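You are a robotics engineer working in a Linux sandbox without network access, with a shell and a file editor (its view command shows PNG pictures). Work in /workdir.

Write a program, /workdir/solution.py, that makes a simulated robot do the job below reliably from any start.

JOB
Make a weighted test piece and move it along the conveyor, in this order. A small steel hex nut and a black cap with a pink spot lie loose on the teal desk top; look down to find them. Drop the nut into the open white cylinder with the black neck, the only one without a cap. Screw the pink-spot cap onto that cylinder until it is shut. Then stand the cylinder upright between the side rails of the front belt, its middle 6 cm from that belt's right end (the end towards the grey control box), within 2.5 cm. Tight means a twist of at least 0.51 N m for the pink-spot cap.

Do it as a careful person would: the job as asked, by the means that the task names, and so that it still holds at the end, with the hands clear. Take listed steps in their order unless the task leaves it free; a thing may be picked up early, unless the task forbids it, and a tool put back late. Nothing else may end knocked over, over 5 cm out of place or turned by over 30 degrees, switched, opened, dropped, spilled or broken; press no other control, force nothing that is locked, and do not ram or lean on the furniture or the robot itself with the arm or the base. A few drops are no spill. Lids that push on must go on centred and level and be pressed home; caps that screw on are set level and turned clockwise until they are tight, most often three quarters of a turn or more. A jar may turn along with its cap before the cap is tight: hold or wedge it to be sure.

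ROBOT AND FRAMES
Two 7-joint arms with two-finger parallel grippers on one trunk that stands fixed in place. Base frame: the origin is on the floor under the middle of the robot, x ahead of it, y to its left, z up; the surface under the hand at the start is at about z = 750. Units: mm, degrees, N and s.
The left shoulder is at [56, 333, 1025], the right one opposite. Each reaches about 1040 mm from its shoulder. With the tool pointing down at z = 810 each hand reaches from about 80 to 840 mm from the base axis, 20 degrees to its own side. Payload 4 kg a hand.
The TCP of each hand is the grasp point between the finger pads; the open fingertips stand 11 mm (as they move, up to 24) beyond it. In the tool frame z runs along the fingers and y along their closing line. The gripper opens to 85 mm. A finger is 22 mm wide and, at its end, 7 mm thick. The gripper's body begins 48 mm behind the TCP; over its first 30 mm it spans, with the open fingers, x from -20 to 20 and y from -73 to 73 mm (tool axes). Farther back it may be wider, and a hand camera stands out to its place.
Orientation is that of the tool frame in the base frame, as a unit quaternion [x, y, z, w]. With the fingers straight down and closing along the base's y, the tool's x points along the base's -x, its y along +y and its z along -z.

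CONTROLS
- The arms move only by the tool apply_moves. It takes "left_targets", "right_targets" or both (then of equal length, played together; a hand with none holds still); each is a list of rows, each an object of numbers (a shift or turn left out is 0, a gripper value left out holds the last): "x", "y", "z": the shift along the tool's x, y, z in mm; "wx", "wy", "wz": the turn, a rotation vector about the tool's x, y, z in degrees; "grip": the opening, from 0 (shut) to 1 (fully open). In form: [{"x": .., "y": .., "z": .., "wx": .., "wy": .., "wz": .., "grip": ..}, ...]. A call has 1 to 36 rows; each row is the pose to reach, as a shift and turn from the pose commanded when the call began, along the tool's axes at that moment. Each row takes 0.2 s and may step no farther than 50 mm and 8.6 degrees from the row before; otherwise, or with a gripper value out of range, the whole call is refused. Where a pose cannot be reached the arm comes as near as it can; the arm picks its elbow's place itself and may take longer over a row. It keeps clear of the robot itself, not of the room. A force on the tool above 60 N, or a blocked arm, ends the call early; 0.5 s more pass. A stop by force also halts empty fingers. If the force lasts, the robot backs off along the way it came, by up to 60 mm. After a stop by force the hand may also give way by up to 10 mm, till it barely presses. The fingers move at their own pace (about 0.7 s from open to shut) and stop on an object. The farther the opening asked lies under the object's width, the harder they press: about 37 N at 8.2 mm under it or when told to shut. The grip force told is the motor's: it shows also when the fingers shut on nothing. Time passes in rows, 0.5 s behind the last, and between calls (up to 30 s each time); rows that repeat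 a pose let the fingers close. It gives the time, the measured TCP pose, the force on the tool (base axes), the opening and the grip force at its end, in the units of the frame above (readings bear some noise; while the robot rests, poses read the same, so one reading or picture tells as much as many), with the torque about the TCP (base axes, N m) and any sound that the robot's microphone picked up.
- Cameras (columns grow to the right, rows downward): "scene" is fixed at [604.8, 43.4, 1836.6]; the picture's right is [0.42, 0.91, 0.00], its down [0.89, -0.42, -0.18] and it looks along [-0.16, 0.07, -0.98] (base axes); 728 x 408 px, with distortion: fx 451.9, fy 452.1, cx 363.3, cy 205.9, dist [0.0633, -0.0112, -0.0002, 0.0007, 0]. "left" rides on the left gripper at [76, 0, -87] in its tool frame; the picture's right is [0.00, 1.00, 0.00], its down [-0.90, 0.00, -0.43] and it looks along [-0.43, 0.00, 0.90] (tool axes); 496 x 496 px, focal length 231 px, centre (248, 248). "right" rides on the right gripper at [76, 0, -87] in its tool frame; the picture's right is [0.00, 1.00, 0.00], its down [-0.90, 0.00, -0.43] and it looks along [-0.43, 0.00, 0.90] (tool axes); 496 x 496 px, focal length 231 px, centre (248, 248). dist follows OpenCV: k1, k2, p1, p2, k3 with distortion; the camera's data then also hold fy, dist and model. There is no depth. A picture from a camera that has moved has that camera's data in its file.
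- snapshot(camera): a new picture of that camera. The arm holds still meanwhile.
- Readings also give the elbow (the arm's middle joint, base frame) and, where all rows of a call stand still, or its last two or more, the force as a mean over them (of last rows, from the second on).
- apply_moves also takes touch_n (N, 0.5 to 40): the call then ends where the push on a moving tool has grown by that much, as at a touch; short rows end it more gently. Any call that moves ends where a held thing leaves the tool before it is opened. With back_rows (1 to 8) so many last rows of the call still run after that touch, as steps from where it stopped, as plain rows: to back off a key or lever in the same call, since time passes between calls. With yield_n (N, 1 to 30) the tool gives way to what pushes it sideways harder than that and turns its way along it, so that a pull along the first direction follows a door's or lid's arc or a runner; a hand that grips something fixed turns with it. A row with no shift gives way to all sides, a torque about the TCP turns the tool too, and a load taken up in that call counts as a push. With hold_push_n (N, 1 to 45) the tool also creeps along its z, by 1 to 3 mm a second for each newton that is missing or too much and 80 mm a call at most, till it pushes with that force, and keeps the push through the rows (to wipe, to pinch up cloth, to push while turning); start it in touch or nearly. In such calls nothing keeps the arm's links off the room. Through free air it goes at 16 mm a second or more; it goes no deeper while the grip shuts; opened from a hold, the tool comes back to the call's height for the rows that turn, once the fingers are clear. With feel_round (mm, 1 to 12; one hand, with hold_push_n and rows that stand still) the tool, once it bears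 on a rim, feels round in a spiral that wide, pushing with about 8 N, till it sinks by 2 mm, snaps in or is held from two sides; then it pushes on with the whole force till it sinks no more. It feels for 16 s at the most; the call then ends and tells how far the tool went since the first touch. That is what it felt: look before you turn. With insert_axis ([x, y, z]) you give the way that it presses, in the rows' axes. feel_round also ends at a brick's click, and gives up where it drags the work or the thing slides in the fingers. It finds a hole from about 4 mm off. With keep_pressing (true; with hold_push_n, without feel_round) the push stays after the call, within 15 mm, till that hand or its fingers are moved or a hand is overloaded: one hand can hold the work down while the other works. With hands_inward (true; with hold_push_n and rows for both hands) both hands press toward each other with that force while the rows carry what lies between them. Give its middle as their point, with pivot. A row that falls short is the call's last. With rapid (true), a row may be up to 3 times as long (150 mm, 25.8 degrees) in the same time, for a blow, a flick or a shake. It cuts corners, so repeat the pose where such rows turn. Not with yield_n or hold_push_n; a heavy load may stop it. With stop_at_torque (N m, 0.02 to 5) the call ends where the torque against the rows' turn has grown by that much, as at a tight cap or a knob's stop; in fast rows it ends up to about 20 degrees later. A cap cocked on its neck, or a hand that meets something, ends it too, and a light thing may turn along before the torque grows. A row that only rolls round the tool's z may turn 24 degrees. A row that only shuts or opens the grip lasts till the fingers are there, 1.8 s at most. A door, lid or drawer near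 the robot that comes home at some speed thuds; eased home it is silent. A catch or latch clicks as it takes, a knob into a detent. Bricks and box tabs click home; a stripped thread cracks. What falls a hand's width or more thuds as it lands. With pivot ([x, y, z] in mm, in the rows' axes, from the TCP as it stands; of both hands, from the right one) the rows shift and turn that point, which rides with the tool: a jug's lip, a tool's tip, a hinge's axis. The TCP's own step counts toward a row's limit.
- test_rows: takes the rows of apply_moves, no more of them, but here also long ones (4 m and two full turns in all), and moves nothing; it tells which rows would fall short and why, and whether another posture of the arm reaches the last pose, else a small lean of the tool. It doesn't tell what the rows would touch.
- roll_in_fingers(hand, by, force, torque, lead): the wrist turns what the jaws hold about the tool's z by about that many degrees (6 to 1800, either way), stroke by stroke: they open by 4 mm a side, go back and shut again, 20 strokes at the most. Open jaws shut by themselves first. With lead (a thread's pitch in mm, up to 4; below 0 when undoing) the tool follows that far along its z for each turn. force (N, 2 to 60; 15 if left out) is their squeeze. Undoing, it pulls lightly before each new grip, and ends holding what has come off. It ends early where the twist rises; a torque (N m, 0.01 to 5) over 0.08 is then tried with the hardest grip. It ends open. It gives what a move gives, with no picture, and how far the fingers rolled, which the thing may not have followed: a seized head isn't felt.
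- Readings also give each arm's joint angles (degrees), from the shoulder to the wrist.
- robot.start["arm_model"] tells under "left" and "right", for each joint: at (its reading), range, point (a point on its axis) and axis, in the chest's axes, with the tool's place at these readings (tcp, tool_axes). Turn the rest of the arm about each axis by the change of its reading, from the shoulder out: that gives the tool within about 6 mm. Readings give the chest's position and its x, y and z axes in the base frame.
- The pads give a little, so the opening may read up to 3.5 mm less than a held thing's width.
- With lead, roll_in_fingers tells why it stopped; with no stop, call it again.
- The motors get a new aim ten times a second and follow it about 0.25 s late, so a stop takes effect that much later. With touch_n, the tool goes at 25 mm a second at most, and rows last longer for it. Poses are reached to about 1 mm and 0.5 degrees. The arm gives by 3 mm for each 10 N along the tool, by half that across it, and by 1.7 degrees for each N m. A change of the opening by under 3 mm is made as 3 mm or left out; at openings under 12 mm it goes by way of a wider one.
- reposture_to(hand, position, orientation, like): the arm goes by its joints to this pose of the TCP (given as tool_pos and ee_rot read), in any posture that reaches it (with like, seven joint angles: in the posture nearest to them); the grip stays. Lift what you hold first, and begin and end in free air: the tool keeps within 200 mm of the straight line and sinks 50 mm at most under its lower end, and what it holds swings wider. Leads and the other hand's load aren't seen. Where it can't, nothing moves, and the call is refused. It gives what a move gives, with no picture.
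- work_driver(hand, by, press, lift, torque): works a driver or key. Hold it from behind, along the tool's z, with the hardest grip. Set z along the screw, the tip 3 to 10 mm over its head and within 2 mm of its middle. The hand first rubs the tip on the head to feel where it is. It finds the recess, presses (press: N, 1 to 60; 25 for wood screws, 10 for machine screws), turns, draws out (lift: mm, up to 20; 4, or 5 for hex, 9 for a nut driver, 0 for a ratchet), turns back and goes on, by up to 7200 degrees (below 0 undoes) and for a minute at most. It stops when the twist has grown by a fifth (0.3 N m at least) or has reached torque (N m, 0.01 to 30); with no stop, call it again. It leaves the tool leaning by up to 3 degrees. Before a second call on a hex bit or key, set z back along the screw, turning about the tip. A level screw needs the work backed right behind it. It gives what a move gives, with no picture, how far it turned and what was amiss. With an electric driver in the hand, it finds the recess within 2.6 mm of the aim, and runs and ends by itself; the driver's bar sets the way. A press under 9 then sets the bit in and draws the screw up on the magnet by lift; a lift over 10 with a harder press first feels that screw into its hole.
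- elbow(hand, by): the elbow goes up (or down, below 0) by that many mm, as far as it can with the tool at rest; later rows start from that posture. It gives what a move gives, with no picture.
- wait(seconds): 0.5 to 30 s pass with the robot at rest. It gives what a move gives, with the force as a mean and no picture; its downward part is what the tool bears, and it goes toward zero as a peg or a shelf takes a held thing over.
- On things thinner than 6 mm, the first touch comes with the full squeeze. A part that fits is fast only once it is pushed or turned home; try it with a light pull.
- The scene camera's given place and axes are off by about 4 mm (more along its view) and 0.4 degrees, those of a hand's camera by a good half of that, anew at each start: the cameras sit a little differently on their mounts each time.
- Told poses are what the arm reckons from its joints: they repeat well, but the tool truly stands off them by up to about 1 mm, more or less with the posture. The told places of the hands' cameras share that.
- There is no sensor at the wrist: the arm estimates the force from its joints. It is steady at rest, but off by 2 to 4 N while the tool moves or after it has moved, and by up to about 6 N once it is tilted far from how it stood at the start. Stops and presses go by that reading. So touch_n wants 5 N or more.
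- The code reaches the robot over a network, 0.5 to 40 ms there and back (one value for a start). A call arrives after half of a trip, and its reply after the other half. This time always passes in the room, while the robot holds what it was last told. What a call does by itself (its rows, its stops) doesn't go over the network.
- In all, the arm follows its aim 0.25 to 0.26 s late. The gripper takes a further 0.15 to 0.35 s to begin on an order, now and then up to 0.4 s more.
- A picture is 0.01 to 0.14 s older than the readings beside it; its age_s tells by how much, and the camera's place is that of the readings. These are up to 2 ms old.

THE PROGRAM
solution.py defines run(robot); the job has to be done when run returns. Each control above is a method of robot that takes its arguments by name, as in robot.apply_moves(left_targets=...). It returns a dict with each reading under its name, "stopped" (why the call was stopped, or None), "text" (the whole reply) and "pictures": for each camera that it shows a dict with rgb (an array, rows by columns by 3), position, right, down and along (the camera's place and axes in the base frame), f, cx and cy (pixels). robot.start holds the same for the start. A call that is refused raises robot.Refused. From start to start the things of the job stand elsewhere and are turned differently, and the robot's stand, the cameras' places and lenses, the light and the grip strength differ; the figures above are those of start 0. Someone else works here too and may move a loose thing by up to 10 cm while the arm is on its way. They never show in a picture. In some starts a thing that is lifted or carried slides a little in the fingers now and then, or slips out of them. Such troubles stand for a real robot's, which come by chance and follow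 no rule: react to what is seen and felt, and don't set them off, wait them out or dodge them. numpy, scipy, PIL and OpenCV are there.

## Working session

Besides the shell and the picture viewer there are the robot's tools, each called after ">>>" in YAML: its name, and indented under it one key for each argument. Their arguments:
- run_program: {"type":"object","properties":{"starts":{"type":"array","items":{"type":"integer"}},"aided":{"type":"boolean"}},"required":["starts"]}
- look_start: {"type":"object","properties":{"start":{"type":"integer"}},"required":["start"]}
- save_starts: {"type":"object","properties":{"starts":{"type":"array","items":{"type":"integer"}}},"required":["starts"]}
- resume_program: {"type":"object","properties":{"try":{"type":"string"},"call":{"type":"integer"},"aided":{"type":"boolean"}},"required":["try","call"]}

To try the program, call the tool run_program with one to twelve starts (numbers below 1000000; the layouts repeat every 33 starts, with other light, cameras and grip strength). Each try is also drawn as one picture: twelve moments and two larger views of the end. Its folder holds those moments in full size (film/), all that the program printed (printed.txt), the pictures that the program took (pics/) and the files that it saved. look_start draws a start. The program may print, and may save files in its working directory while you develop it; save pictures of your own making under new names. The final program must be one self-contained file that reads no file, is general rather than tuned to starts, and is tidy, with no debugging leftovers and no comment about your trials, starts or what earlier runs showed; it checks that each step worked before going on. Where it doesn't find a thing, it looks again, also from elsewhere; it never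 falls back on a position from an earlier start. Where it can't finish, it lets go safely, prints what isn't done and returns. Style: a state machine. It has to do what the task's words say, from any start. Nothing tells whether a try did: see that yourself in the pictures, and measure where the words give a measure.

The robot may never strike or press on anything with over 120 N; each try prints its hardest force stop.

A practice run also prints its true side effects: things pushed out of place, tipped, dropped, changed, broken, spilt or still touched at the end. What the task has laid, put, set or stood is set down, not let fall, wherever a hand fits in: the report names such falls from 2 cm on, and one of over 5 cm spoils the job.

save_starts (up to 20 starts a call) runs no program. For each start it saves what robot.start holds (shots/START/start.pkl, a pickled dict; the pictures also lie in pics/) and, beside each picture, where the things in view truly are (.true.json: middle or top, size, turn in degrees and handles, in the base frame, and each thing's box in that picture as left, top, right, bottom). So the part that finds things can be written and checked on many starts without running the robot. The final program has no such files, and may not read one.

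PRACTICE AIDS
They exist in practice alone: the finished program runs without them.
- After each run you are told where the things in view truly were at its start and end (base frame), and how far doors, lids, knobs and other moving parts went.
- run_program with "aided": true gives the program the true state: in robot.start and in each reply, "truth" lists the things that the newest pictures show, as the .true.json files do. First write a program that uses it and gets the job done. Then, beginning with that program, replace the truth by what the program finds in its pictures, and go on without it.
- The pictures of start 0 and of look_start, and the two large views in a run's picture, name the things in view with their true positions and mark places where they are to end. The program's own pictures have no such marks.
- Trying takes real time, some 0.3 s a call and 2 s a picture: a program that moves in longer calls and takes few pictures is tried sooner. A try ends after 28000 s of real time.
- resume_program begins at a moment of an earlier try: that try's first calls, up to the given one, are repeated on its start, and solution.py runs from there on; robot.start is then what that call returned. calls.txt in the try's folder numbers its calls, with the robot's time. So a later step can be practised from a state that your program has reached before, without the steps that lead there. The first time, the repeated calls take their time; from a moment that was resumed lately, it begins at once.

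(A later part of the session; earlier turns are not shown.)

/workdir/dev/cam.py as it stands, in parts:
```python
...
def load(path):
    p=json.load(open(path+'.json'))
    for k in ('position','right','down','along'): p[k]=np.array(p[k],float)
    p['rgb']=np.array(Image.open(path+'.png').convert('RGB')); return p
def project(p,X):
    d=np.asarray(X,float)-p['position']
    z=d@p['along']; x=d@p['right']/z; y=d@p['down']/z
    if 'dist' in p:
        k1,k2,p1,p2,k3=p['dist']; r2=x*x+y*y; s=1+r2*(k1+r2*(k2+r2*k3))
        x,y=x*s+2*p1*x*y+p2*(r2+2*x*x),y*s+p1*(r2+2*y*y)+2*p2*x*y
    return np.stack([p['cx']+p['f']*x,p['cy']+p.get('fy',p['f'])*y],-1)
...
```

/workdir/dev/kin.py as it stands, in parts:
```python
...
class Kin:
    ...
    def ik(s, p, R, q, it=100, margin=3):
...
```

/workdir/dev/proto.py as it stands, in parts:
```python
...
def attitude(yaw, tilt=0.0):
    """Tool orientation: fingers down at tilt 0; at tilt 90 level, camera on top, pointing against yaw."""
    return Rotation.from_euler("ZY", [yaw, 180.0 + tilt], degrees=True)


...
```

View /workdir/pics/a.png

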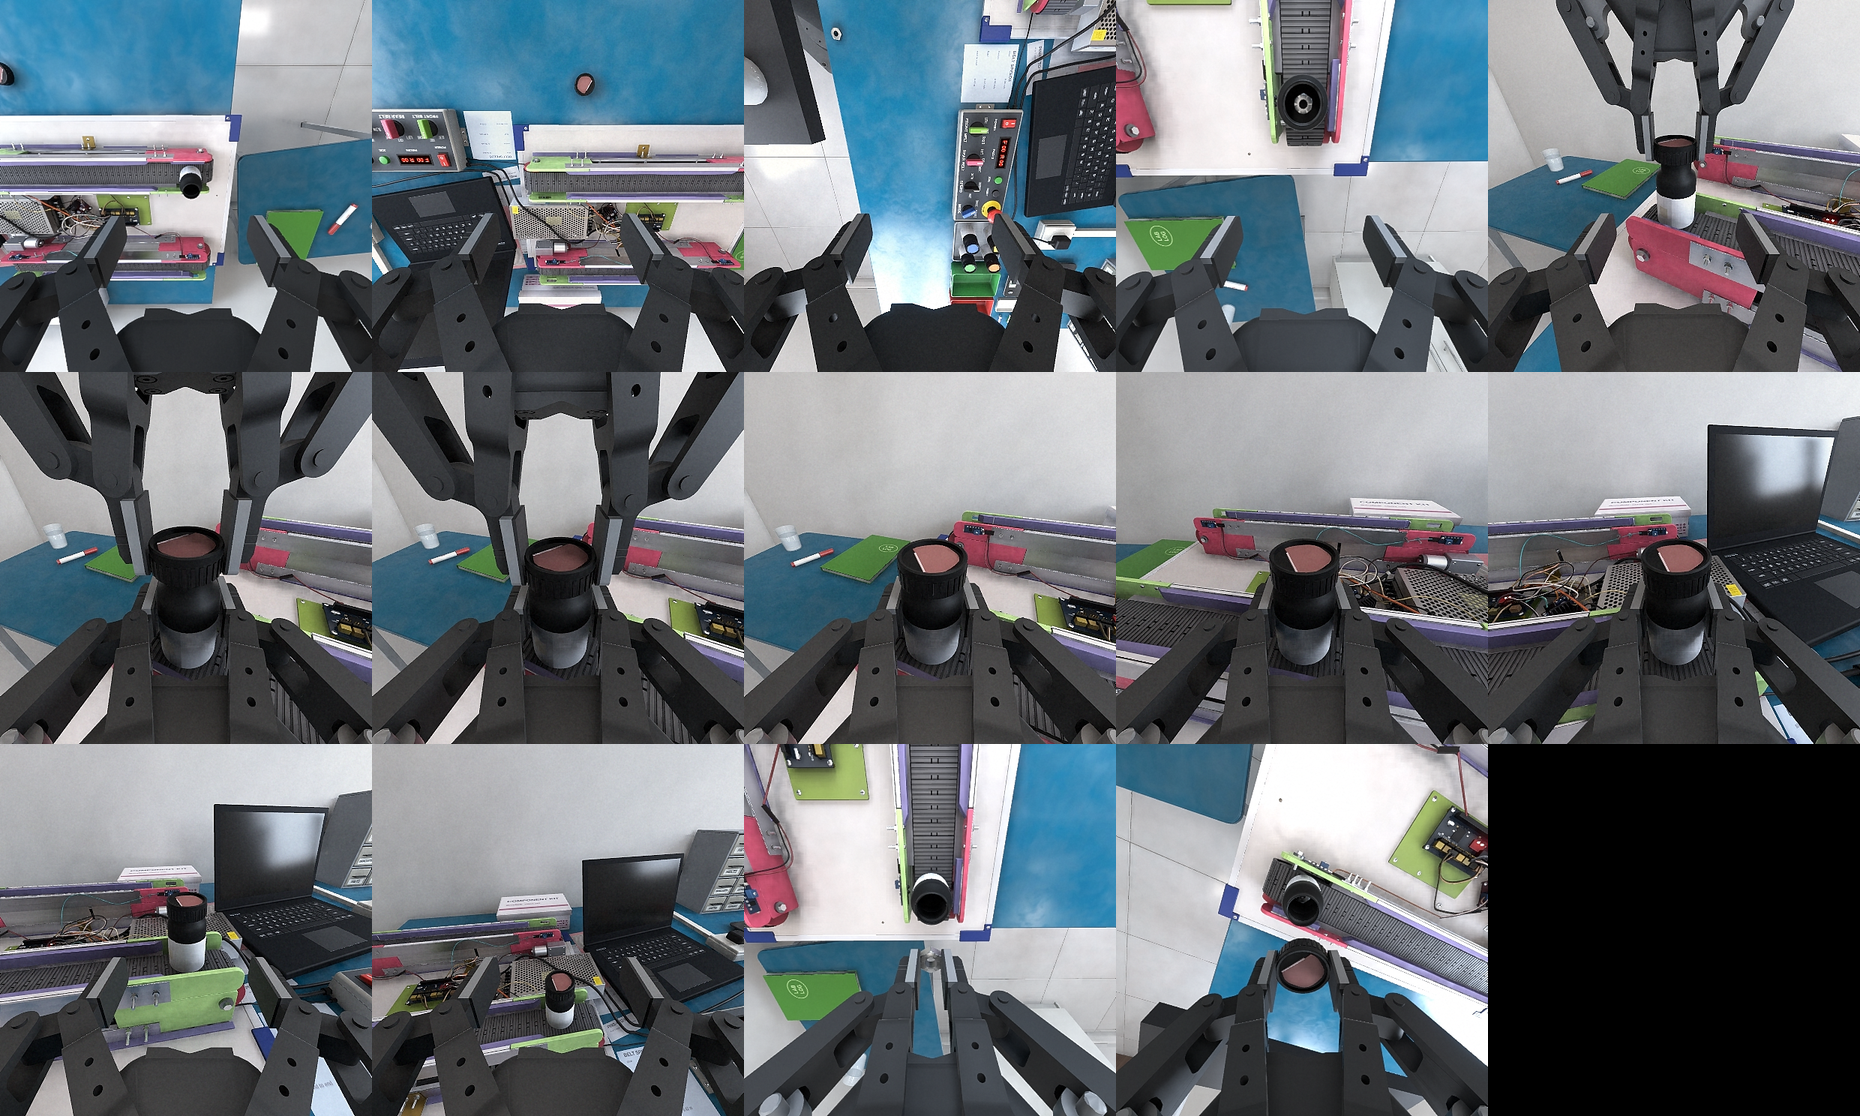

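```bash
cd /workdir
cat > dev/t3.py <<'E'
import sys; sys.path.insert(0,'dev')
from kin import *; from motion import attitude
np.set_printoptions(precision=0,suppress=True,linewidth=200)
st=pickle.load(open('shots/0/start.pkl','rb'))
L=Kin(st,'left'); R=Kin(st,'right')
for p in ([598,-180,869],[598,-180,960],[698,-130,869]):
  for yaw in (150,170,190,205,220):
    print(p,yaw,[R.ik(np.array(p,float),attitude(yaw,82).as_matrix(),q,margin=0)[0] for q in ([13,70,-30,121,-34,-105,19],[13,60,0,121,0,-105,0])])
for K,p,y,q in ((L,[470,230,1080],90,[0,20,-15,80,5,80,60]),(L,[600,230,1060],90,[0,20,-15,80,5,80,60]),(R,[450,-330,1080],270,[0,20,0,80,0,80,90])):
    print(K.ik(np.array(p,float),attitude(y,0).as_matrix(),q))
for s in range(33):
    d=pickle.load(open(f'shots/{s}/start.pkl','rb'))
    if d['left_joint angles'][6]<100 or d['right_joint angles'][6]<100 or abs(d['left_joint angles'][2])>100: print(s,d['left_joint angles'],d['right_joint angles'])
E
python3 dev/t3.py
```

```text
[598, -180, 869] 150 [array([  20.,   73.,  -41.,  111.,  -61., -116.,   19.]), array([  28.,   67.,  -29.,  111.,  -68., -105.,   14.])]
[598, -180, 869] 170 [array([  15.,   70.,  -33.,  128.,  -40., -113.,   15.]), array([  24.,   66.,  -22.,  128.,  -45., -105.,    6.])]
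[598, -180, 869] 190 [array([   8.,   68.,  -18.,  138.,   -7., -109.,   14.]), array([  17.,   66.,   -6.,  138.,  -11., -107.,    1.])]
[598, -180, 869] 205 [array([  -1.,   65.,   -6.,  137.,   22., -101.,   13.]), array([  11.,   65.,    9.,  138.,   19., -106.,   -0.])]
[598, -180, 869] 220 [array([ -8.,  62.,   2., 130.,  48., -91.,   8.]), array([   7.,   64.,   20.,  130.,   44., -104.,   -4.])]
[598, -180, 960] 150 [array([  19.,   60.,  -44.,  113.,  -66., -112.,   27.]), array([ 30.,  53., -27., 114., -73., -98.,  21.])]
[598, -180, 960] 170 [array([  12.,   55.,  -40.,  131.,  -46., -105.,   22.]), array([ 25.,  49., -20., 132., -50., -93.,  11.])]
[598, -180, 960] 190 [array([  2.,  51., -27., 142., -12., -96.,  18.]), array([ 17.,  47.,  -6., 142., -12., -92.,   3.])]
[598, -180, 960] 205 [array([ -8.,  48., -16., 141.,  19., -85.,  14.]), array([ 10.,  46.,   8., 142.,  21., -91.,  -2.])]
[598, -180, 960] 220 [array([-17.,  47., -10., 133.,  49., -76.,   4.]), array([  4.,  47.,  18., 134.,  49., -91.,  -9.])]
[698, -130, 869] 150 [array([  22.,   73.,  -36.,   89.,  -56., -102.,   35.]), array([ 30.,  69., -22.,  89., -66., -92.,  29.])]
[698, -130, 869] 170 [array([ 15.,  69., -32., 108., -37., -95.,  27.]), array([ 25.,  64., -16., 109., -43., -86.,  16.])]
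[698, -130, 869] 190 [array([  6.,  65., -23., 118.,  -9., -87.,  21.]), array([ 19.,  62.,  -6., 119., -12., -84.,   5.])]
[698, -130, 869] 205 [array([ -1.,  63., -16., 119.,  16., -79.,  14.]), array([ 14.,  61.,   4., 119.,  14., -83.,  -3.])]
[698, -130, 869] 220 [array([ -8.,  63., -11., 112.,  42., -71.,   3.]), array([  9.,  62.,  12., 113.,  38., -84., -12.])]
(array([ -0.,  16., -19.,  82.,   5.,  83.,  71.]), np.float64(0.0071696010376175005))
(array([  2.,  35., -17.,  56.,  10.,  90.,  74.]), np.float64(0.020064659741510227))
(array([-0., 11., -0., 88.,  0., 81., 90.]), np.float64(0.05168394399499185))
12 [-50.6, 28.1, -100.1, 86.5, 27.9, 97.8, 133.3] [31.7, 8.2, -5.0, 72.6, 0.7, 99.1, 143.5]
15 [61.5, 18.7, 90.4, 82.3, -18.9, 97.4, -153.6] [30.5, 24.8, -8.0, 56.0, 3.4, 99.4, 142.8]
26 [-60.0, 26.6, -106.0, 85.9, 26.0, 100.9, 137.6] [38.6, 11.3, -0.3, 72.8, 0.1, 95.9, 141.1]
```

```bash
cd /workdir && ls && ls dev runs
```

```text
dev
pics
runs
shots
solution.py
start0
summ.py
dev:
base.py
cam.py
kin.py
mont.py
motion.py
proto.py
show.sh
t1.py
t2.py
t3.py

runs:
003_start0
004_start0
005_start0
006_start0
007_start0
008_start0
009_start0
010_start0
011_start0
012_start1
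012_start15
012_start3
012_start5
012_start7
012_start9
```

```bash
cd /workdir && cat dev/motion.py && echo ------- && cat dev/proto.py | sed -n '1,400p' | grep -v '^\s*$' | tail -n +95 && echo ------ && cat dev/cam.py dev/mont.py dev/show.sh
```

```text
import math

import cv2
import numpy as np
from scipy import ndimage, optimize
from scipy.spatial.transform import Rotation


def at(xy, z):
    return np.array([xy[0], xy[1], z], float)


def unit(degrees):
    return np.array([math.cos(math.radians(degrees)), math.sin(math.radians(degrees))])


def attitude(yaw, tilt=0.0):
    """Tool orientation: fingers down at tilt 0; at tilt 90 level, camera on top, pointing against yaw."""
    return Rotation.from_euler("ZY", [yaw, 180.0 + tilt], degrees=True)


class Trouble(Exception):
    """A step did not go as planned."""


class Hand:
    def __init__(self, rig, name):
        self.rig, self.name = rig, name
        self.lowest_yaw = -20.0 if name == "left" else 20.0

    def reading(self, key):
        return np.array(self.rig.reply[f"{self.name}_{key}"], float)

    @property
    def pos(self):
        return self.reading("tool_pos")

    @property
    def rot(self):
        return Rotation.from_quat(self.reading("ee_rot"))

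    @property
    def opening(self):
        return float(self.reading("opening"))

    @property
    def yaw(self):
        y = self.rot.apply([0, 1, 0])
        return (math.degrees(math.atan2(-y[0], y[1])) - self.lowest_yaw) % 360 + self.lowest_yaw

    @property
    def tilt(self):
        return math.degrees(math.atan2(self.rot.apply([1, 0, 0])[2], -self.rot.apply([0, 0, 1])[2]))

    def play(self, rows, **options):
        return self.rig.call("apply_moves", **{f"{self.name}_targets": rows}, **options)["stopped"]

    def set_opening(self, width):
        self.play([{"grip": width / 85}])

    def go(self, *points, yaw=None, tilt=None, opening=None, step=40.0, **options):
        yaw = self.yaw if yaw is None else yaw
        tilt = (0.0 if abs(self.tilt) < 5 else self.tilt) if tilt is None else tilt
        path = np.array([self.pos, *points], float)
        lengths = np.linalg.norm(np.diff(path, axis=0), axis=1) + 1e-6
        angles, turn = np.array([self.yaw, self.tilt]), np.array([yaw - self.yaw, tilt - self.tilt])
        poses = []
        for a, b, length in zip(path, path[1:], lengths):
            share = turn * length / lengths.sum()
            count = math.ceil(max(length / step, np.linalg.norm(share) / 7.5))
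            poses += [(a + (b - a) * k / count, angles + share * k / count) for k in range(1, count + 1)]
            angles = angles + share
        while poses:
            origin, back, first = self.pos, self.rot.inv(), poses[0][1]
            rows = []
            while poses and len(rows) < 36 and np.linalg.norm(poses[0][1] - first) < 160:
                point, angles = poses.pop(0)
                values = [*back.apply(point - origin), *(back * attitude(*angles)).as_rotvec(degrees=True)]
                rows.append(dict(zip(("x", "y", "z", "wx", "wy", "wz"), map(float, values))))
            if opening is not None:
                rows[0]["grip"] = opening / 85
            stopped = self.play(rows, **options)
            if stopped:
                return stopped
        return None

    def settle(self, point, within=0.8, **pose):
        for _ in range(4):
            stopped = self.go(point, **pose)
            if stopped or np.linalg.norm(self.pos - point) < within:
                return stopped
-------
    print(' '*3000)
def main(robot):
    g=Rig(robot); L,R=g.left,g.right
    L.go([600,230,1060]); R.go([580,-170,1060]); g.snap('left','survey'); g.snap('right','survey')
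    R.go([450,-450,1080],yaw=270); g.snap('right','survey')
    g.call('reposture_to',hand='right',position=[620,-640,1100],orientation=list(attitude(150,84).as_quat()),like=[-30,20,0,120,0,-50,0])
    def pick(n,w):
        for k in range(3):
            p=g.xy(n); L.go(at(L.pos,max(L.pos[2],900)),at(p,900),at(p,830),yaw=90,opening=85); g.snap('left',n)
            if np.linalg.norm(p-g.xy(n))>3: continue
            if g.T[n][2]>760 or g.T[n][4]>20: raise Trouble('odd '+n)
            yaw=210+(g.T[n][3]-210)%60 if n=='nut' else 205
            L.go(at(p,830),yaw=yaw); g.snap('left',n)
            L.settle(at(p,795),yaw=yaw,opening=w,within=1.5); g.snap('left',n+'near')
            if np.linalg.norm(p-g.xy(n))>3: continue
            L.go(at(p,765),step=2.5,touch_n=8); L.go(at(p,L.pos[2]+(3 if n=='nut' else 4.7)))
            L.set_opening(0)
            if L.opening<5: continue
            g.snap('left',n+'grip')
            if L.go(at(p,797)): continue
            c=g.xy('cyl')
            yaw=90 if n=='nut' else 205
            if L.go(at([c[0]-170,c[1]-40],797),yaw=yaw) or L.go(at([c[0]-170,c[1]-40],950),at(c+unit(yaw)*30,950)):
                g.snap('left','lost'); g.snap('scene','lost'); continue
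            g.snap('left','cyl'+n)
            if np.linalg.norm(c-g.xy('cyl'))>3:
                L.go(at(g.xy('cyl')+unit(yaw)*30,950)); g.snap('left','cyl'+n)
            return
        raise Trouble('pick')
    pick('nut',36)
    c=g.xy('cyl')-(g.xy('nut')-L.pos[:2]); dz=L.pos[2]-g.T['nut'][2]
    L.settle(at(c,905+dz)); L.set_opening(30)
    L.go(at(c,945),at(c+unit(90)*76,940),opening=85); g.snap('left','inside')
    L.go(at(c-[150,0],960))
    pick('cap',56)
    c=g.xy('cyl'); a=c-(g.xy('cap')-L.pos[:2]); dz=L.pos[2]-g.T['cap'][2]
    L.settle(at(a,910+dz),within=1.2); L.go(at(a,890+dz),step=1.5,touch_n=8); L.go(L.pos+[0,0,1.5])
    R.go(at(c+unit(205)*130,960),yaw=205,tilt=84); R.go(at(c+unit(205)*70,876)); g.snap('right','side')
    R.go(at(c,869),step=5,touch_n=12,yaw=205,tilt=84); R.set_opening(0); g.snap('right','hold')
    if L.pos[2]>902+dz: L.play([{}]*5,hold_push_n=8,feel_round=5)
    else: L.go(at(L.pos,890+dz),step=1.5,touch_n=8)
    if L.pos[2]>901+dz: raise Trouble('not seated')
    g.snap('right','seated')
    def turn(deg,step,push=0,**kw):
        return L.play([{'wz':step*i,'z':push+3*step*i/360} for i in range(1,round(deg/step)+1)],**kw)
    z=L.pos[2]; a=g.xy('cap'); st=turn(40,8,stop_at_torque=.4)
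    def regrip():
        L.set_opening(50); L.settle(at(a,z-1.5),yaw=250); L.set_opening(0)
    for k in range(6):
        if st: break
        regrip(); st=turn(90,6,stop_at_torque=.4)
    for k in range(3):
        regrip(); L.play([{'z':2.},{'z':4.},{'z':5.}])
        st=turn(72,2,push=0,stop_at_torque=.9)
        print('REL',(g.T['cyl'][3]-g.T['cap'][3])%360)
        if st: break
    L.set_opening(56); L.go(at(a,990)); L.go(at([c[0]-100,c[1]+170],1080),yaw=205)
    g.snap('right','capped')
    goal=g.xy('goal')
    st=R.go(R.pos+[0,0,6],step=3) or R.go(at([goal[0],c[1]-40],875),at(goal+[0,200],875),step=12,yaw=190); g.snap('right','carry')
    st=st or R.go(at(goal,875),step=12,yaw=170); g.snap('right','carry')
    if st: g.snap('scene','lost'); raise Trouble(st)
    R.go(at(goal,860),step=1,touch_n=7); R.set_opening(85)
    R.go(at(goal+unit(170)*70,880)); g.snap('right','placed'); R.go(at(goal+unit(170)*70,990)); g.snap('right','placed'); g.snap('scene','placed')
------
import json, numpy as np, cv2
from PIL import Image
def load(path):
    p=json.load(open(path+'.json'))
    for k in ('position','right','down','along'): p[k]=np.array(p[k],float)
    p['rgb']=np.array(Image.open(path+'.png').convert('RGB')); return p
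def project(p,X):
    d=np.asarray(X,float)-p['position']
    z=d@p['along']; x=d@p['right']/z; y=d@p['down']/z
    if 'dist' in p:
        k1,k2,p1,p2,k3=p['dist']; r2=x*x+y*y; s=1+r2*(k1+r2*(k2+r2*k3))
        x,y=x*s+2*p1*x*y+p2*(r2+2*x*x),y*s+p1*(r2+2*y*y)+2*p2*x*y
    return np.stack([p['cx']+p['f']*x,p['cy']+p.get('fy',p['f'])*y],-1)
def plane(p,o,u,v,ur,vr,res,gamma=1,grid=10):
    U,V=np.meshgrid(np.arange(ur[0],ur[1],res),np.arange(vr[0],vr[1],res))
    X=np.array(o,float)+U[...,None]*np.array(u,float)+V[...,None]*np.array(v,float)
    m=project(p,X).astype(np.float32)-0.5
    im=cv2.remap(p['rgb'],m[...,0],m[...,1],cv2.INTER_CUBIC)
    im=(255*(im/255.)**gamma).astype(np.uint8)
    if grid:
        for a in range(int(np.ceil(ur[0]/grid))*grid,int(ur[1]),grid):
            c=int(round((a-ur[0])/res)); im[::6,c]=(255,255,0); cv2.putText(im,str(a),(c+1,10),0,.35,(255,255,0))
        for a in range(int(np.ceil(vr[0]/grid))*grid,int(vr[1]),grid):
            c=int(round((a-vr[0])/res)); im[c,::6]=(255,255,0); cv2.putText(im,str(abs(a)),(1,c-1),0,.35,(255,255,0))
    return im
import sys
from PIL import Image
# usage: mont.py out cols scale files...
out,cols,sc=sys.argv[1],int(sys.argv[2]),float(sys.argv[3])
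ims=[Image.open(f).convert('RGB') for f in sys.argv[4:]]
ims=[i.resize((int(i.width*sc),int(i.height*sc)),Image.LANCZOS) for i in ims]
w=max(i.width for i in ims);h=max(i.height for i in ims)
W=Image.new('RGB',(w*cols,h*((len(ims)+cols-1)//cols)))
for k,i in enumerate(ims): W.paste(i,((k%cols)*w,(k//cols)*h))
W.save(out)
#!/bin/bash
d=$(ls -d /workdir/runs/* | tail -1); [ -n "$1" ] && d=$(ls -d /workdir/runs/$1*)
echo $d; grep -v '^left_\|^right_\|^chest\|^ *$' $d/printed.txt | sed -E 's/\] \[[-0-9., ]*\] F/] F/; s/None \{\}//' | cut -c1-${2:-330}
```

```bash
cd /workdir && sed -n '92,125p' dev/proto.py; ls runs/012_start1 | tr '\n' ' '; python3 dev/mont.py /tmp/m.png 4 0.9 runs/012_start1/d0[0-9]*.png runs/012_start1/d1[01]*.png
```

```text
import json
class Rig:
    def __init__(s, robot):
        s.robot=robot; s.reply=robot.start; s.left=Hand(s,'left'); s.right=Hand(s,'right'); s.T={}; s.note(robot.start); s.log=[]
    def note(s,r):
        for t in r.get('truth',[]):
            n={'nut':'nut','pink-spot cap':'cap','pink-topped cylinder':'cyl','front belt right end':'goal'}.get(t['name'])
            if n: s.T[n]=(t.get('centre') or t['top'])+[t['yaw'],t.get('tilt',0)]
    def call(s,name,**kw):
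        r=s.reply=getattr(s.robot,name)(**kw); s.note(r)
        h=kw.get('hand') or ('right' if 'right_targets' in kw else 'left')
        print(r['clock'],name[:5],h[0],r[h+'_tool_pos'],'F',r[h+'_force'],'Tz',r[h+'_wrist_torque'][2],'o',r[h+'_opening'],r[h+'_finger_force'],'q',[round(x) for x in r[h+'_joint angles']],'|',*[f"{n}{[round(x) for x in s.T[n]]}" for n in ('nut','cap','cyl') if n in s.T],'|',r['stopped'] or '',{k:v for k,v in r.items() if not k.startswith(('left_','right_','chest','left joints','right joints','stop')) and k not in ('text','truth','pictures','clock')} or '')
        return r
    def snap(s,cam,tag):
        r=s.robot.snapshot(camera=cam); s.note(r); p=r['pictures'][cam]
        f=f'd{len(s.log):02d}_{tag}_{cam}'; s.log.append(f); print('SNAP',f)
        cv2.imwrite(f+'.png',p['rgb'][...,::-1])
        d={k:(v.tolist() if hasattr(v,'tolist') else v) for k,v in p.items() if k!='rgb'}; d['T']=s.T
        if cam!='scene': d['tcp']=s.reply[cam+'_tool_pos']; d['rot']=s.reply[cam+'_ee_rot']; d['opening']=s.reply[cam+'_opening']
        json.dump(d,open(f+'.json','w'))
    def xy(s,n): return np.array(s.T[n][:2])

def run(robot):
    try: main(robot)
    except Trouble as e: print('TROUBLE',e)
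    print(' '*3000)

def main(robot):
    g=Rig(robot); L,R=g.left,g.right
    L.go([600,230,1060]); R.go([580,-170,1060]); g.snap('left','survey'); g.snap('right','survey')
    R.go([450,-450,1080],yaw=270); g.snap('right','survey')
    g.call('reposture_to',hand='right',position=[620,-640,1100],orientation=list(attitude(150,84).as_quat()),like=[-30,20,0,120,0,-50,0])
    def pick(n,w):
calls.txt d00_survey_left.json d00_survey_left.png d01_survey_right.json d01_survey_right.png d02_survey_right.json d02_survey_right.png d03_nut_left.json d03_nut_left.png d04_nut_left.json d04_nut_left.png d05_nutnear_left.json d05_nutnear_left.png d06_nutgrip_left.json d06_nutgrip_left.png d07_cylnut_left.json d07_cylnut_left.png d08_inside_left.json d08_inside_left.png d09_cap_left.json d09_cap_left.png d10_cap_left.json d10_cap_left.png d11_capnear_left.json d11_capnear_left.png d12_capgrip_left.json d12_capgrip_left.png d13_cylcap_left.json d13_cylcap_left.png d14_side_right.json d14_side_right.png d15_hold_right.json d15_hold_right.png d16_seated_right.json d16_seated_right.png d17_capped_right.json d17_capped_right.png d18_carry_right.json d18_carry_right.png d19_carry_right.json d19_carry_right.png d20_placed_right.json d20_placed_right.png d21_placed_right.json d21_placed_right.png d22_placed_scene.json d22_placed_scene.png film film.png pics printed.txt solution.py 
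```

View /tmp/m.png

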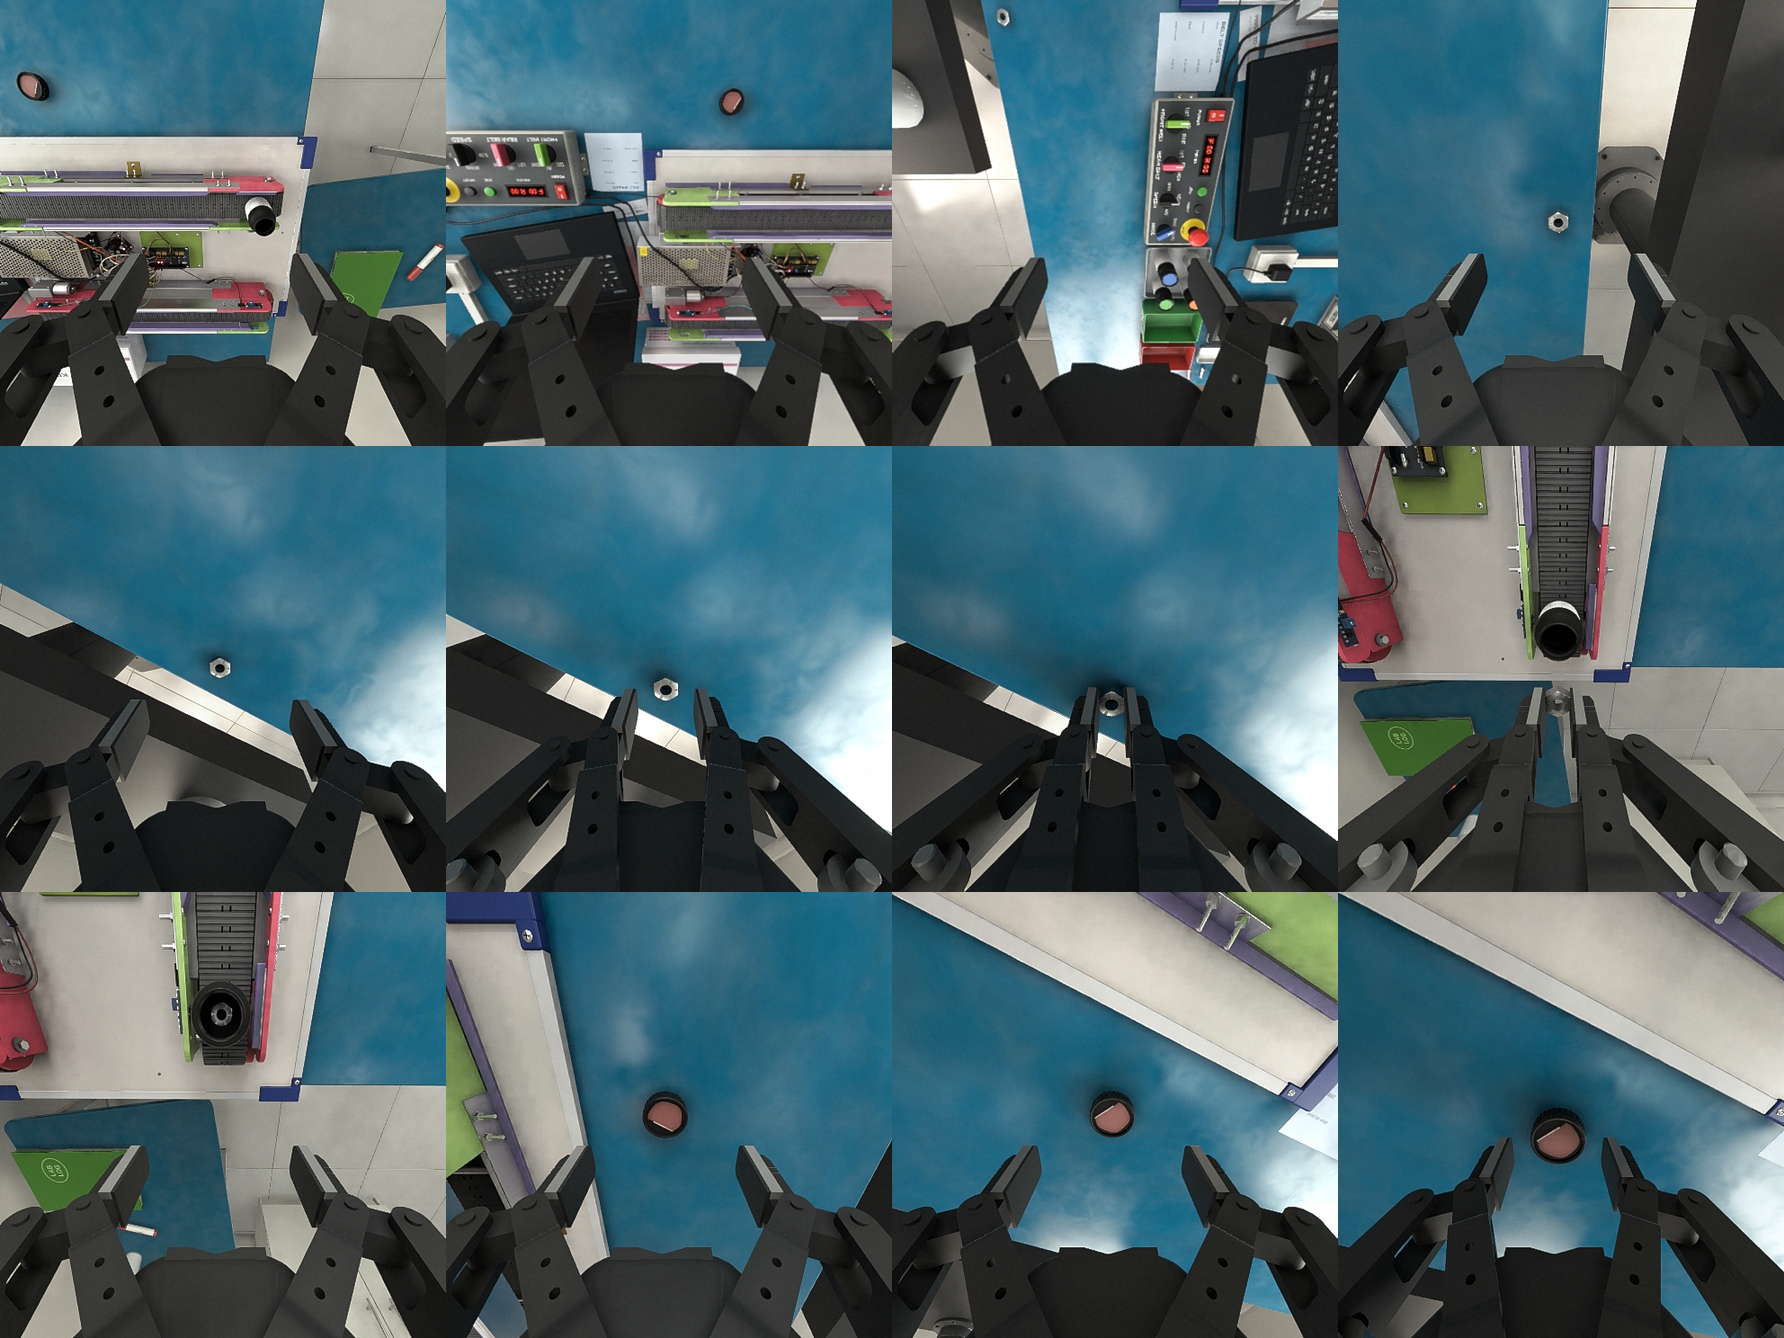

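```bash
cd /workdir && python3 dev/mont.py /tmp/m.png 4 0.8 runs/012_start3/d0[0178]*.png runs/012_start3/d1[2345]*.png runs/012_start3/d1[79]*.png runs/012_start3/d2[01]*.png
```

```text
(no output)
```

View /tmp/m.png

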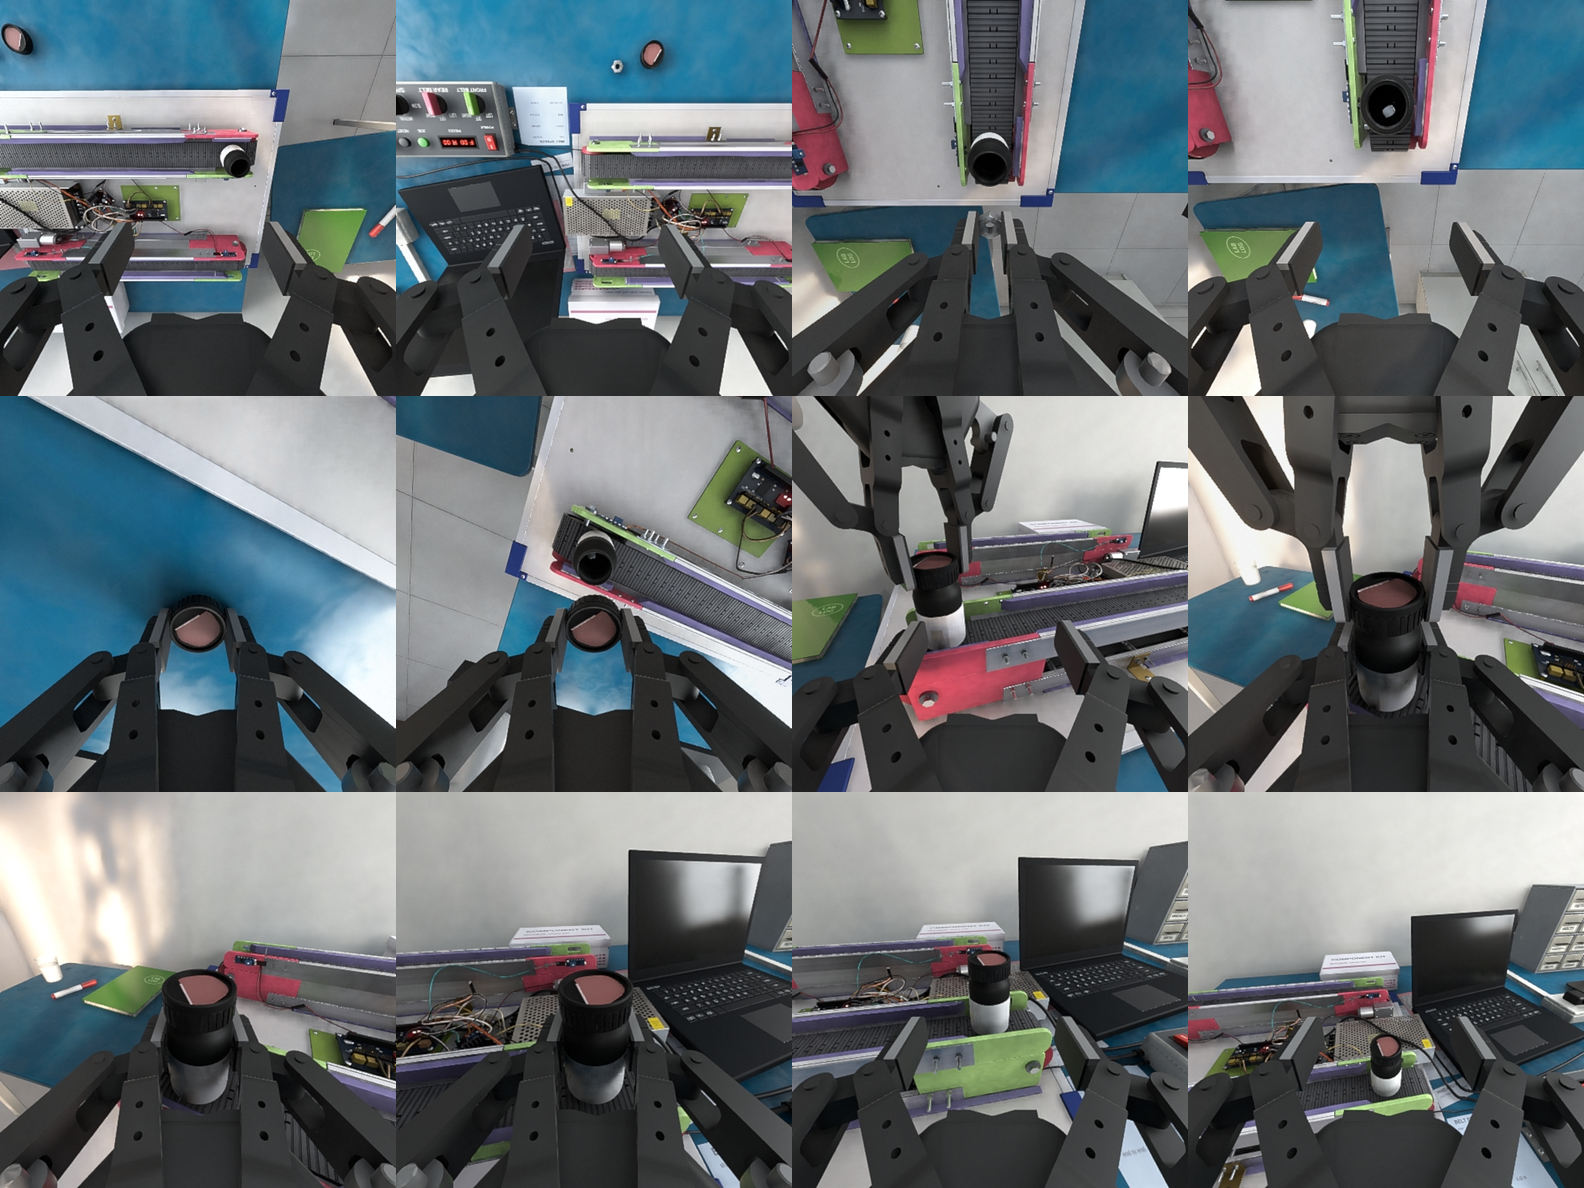

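```bash
cd /workdir && cat > /tmp/z.py <<'E'
import sys,glob; sys.path.insert(0,'dev')
from cam import *
rows=[]
for s in (1,3,5,7):
    r=[]
    for tag in ('00_survey','*cylnut','*inside','*cylcap','*side_r'):
        f=sorted(glob.glob(f'runs/012_start{s}/d{tag}*.png'))[0][:-4]; p=load(f)
        c=np.array(p['T']['cyl'][:2]+[870.]); u=project(p,c); d=(c-p['position'])@p['along']; h=int(48*231/d)
        im=cv2.getRectSubPix(p['rgb'],(2*h,2*h),tuple(map(float,u)))
        r.append((255*(cv2.resize(im,(300,300),interpolation=cv2.INTER_CUBIC)/255.)**.6).astype(np.uint8))
    rows.append(np.hstack(r))
Image.fromarray(np.vstack(rows)).save('/tmp/m.png'); print(p['T'], {k:v for k,v in p.items() if k not in('rgb','T')})
E
python3 /tmp/z.py
```

```text
{'nut': [649.0, 239.0, 837.0, -90.0, 0], 'cyl': [650.0, 239.0, 864.0, -90.0, 0], 'goal': [648.0, -180.0, 829.0, -90.0, 0], 'cap': [649.0, 240.0, 906.0, -90.0, 0]} {'position': array([514.9, 178.1, 959.1]), 'right': array([ 0.4198, -0.9076,  0.0015]), 'down': array([-0.4724, -0.2198, -0.8536]), 'along': array([ 0.775 ,  0.3576, -0.5211]), 'f': 230.8, 'cx': 248.0, 'cy': 248.0, 'age_s': 0.041, 'tcp': [586.4, 210.9, 875.6], 'rot': [0.725, 0.159, 0.654, -0.143], 'opening': 85.1}
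```

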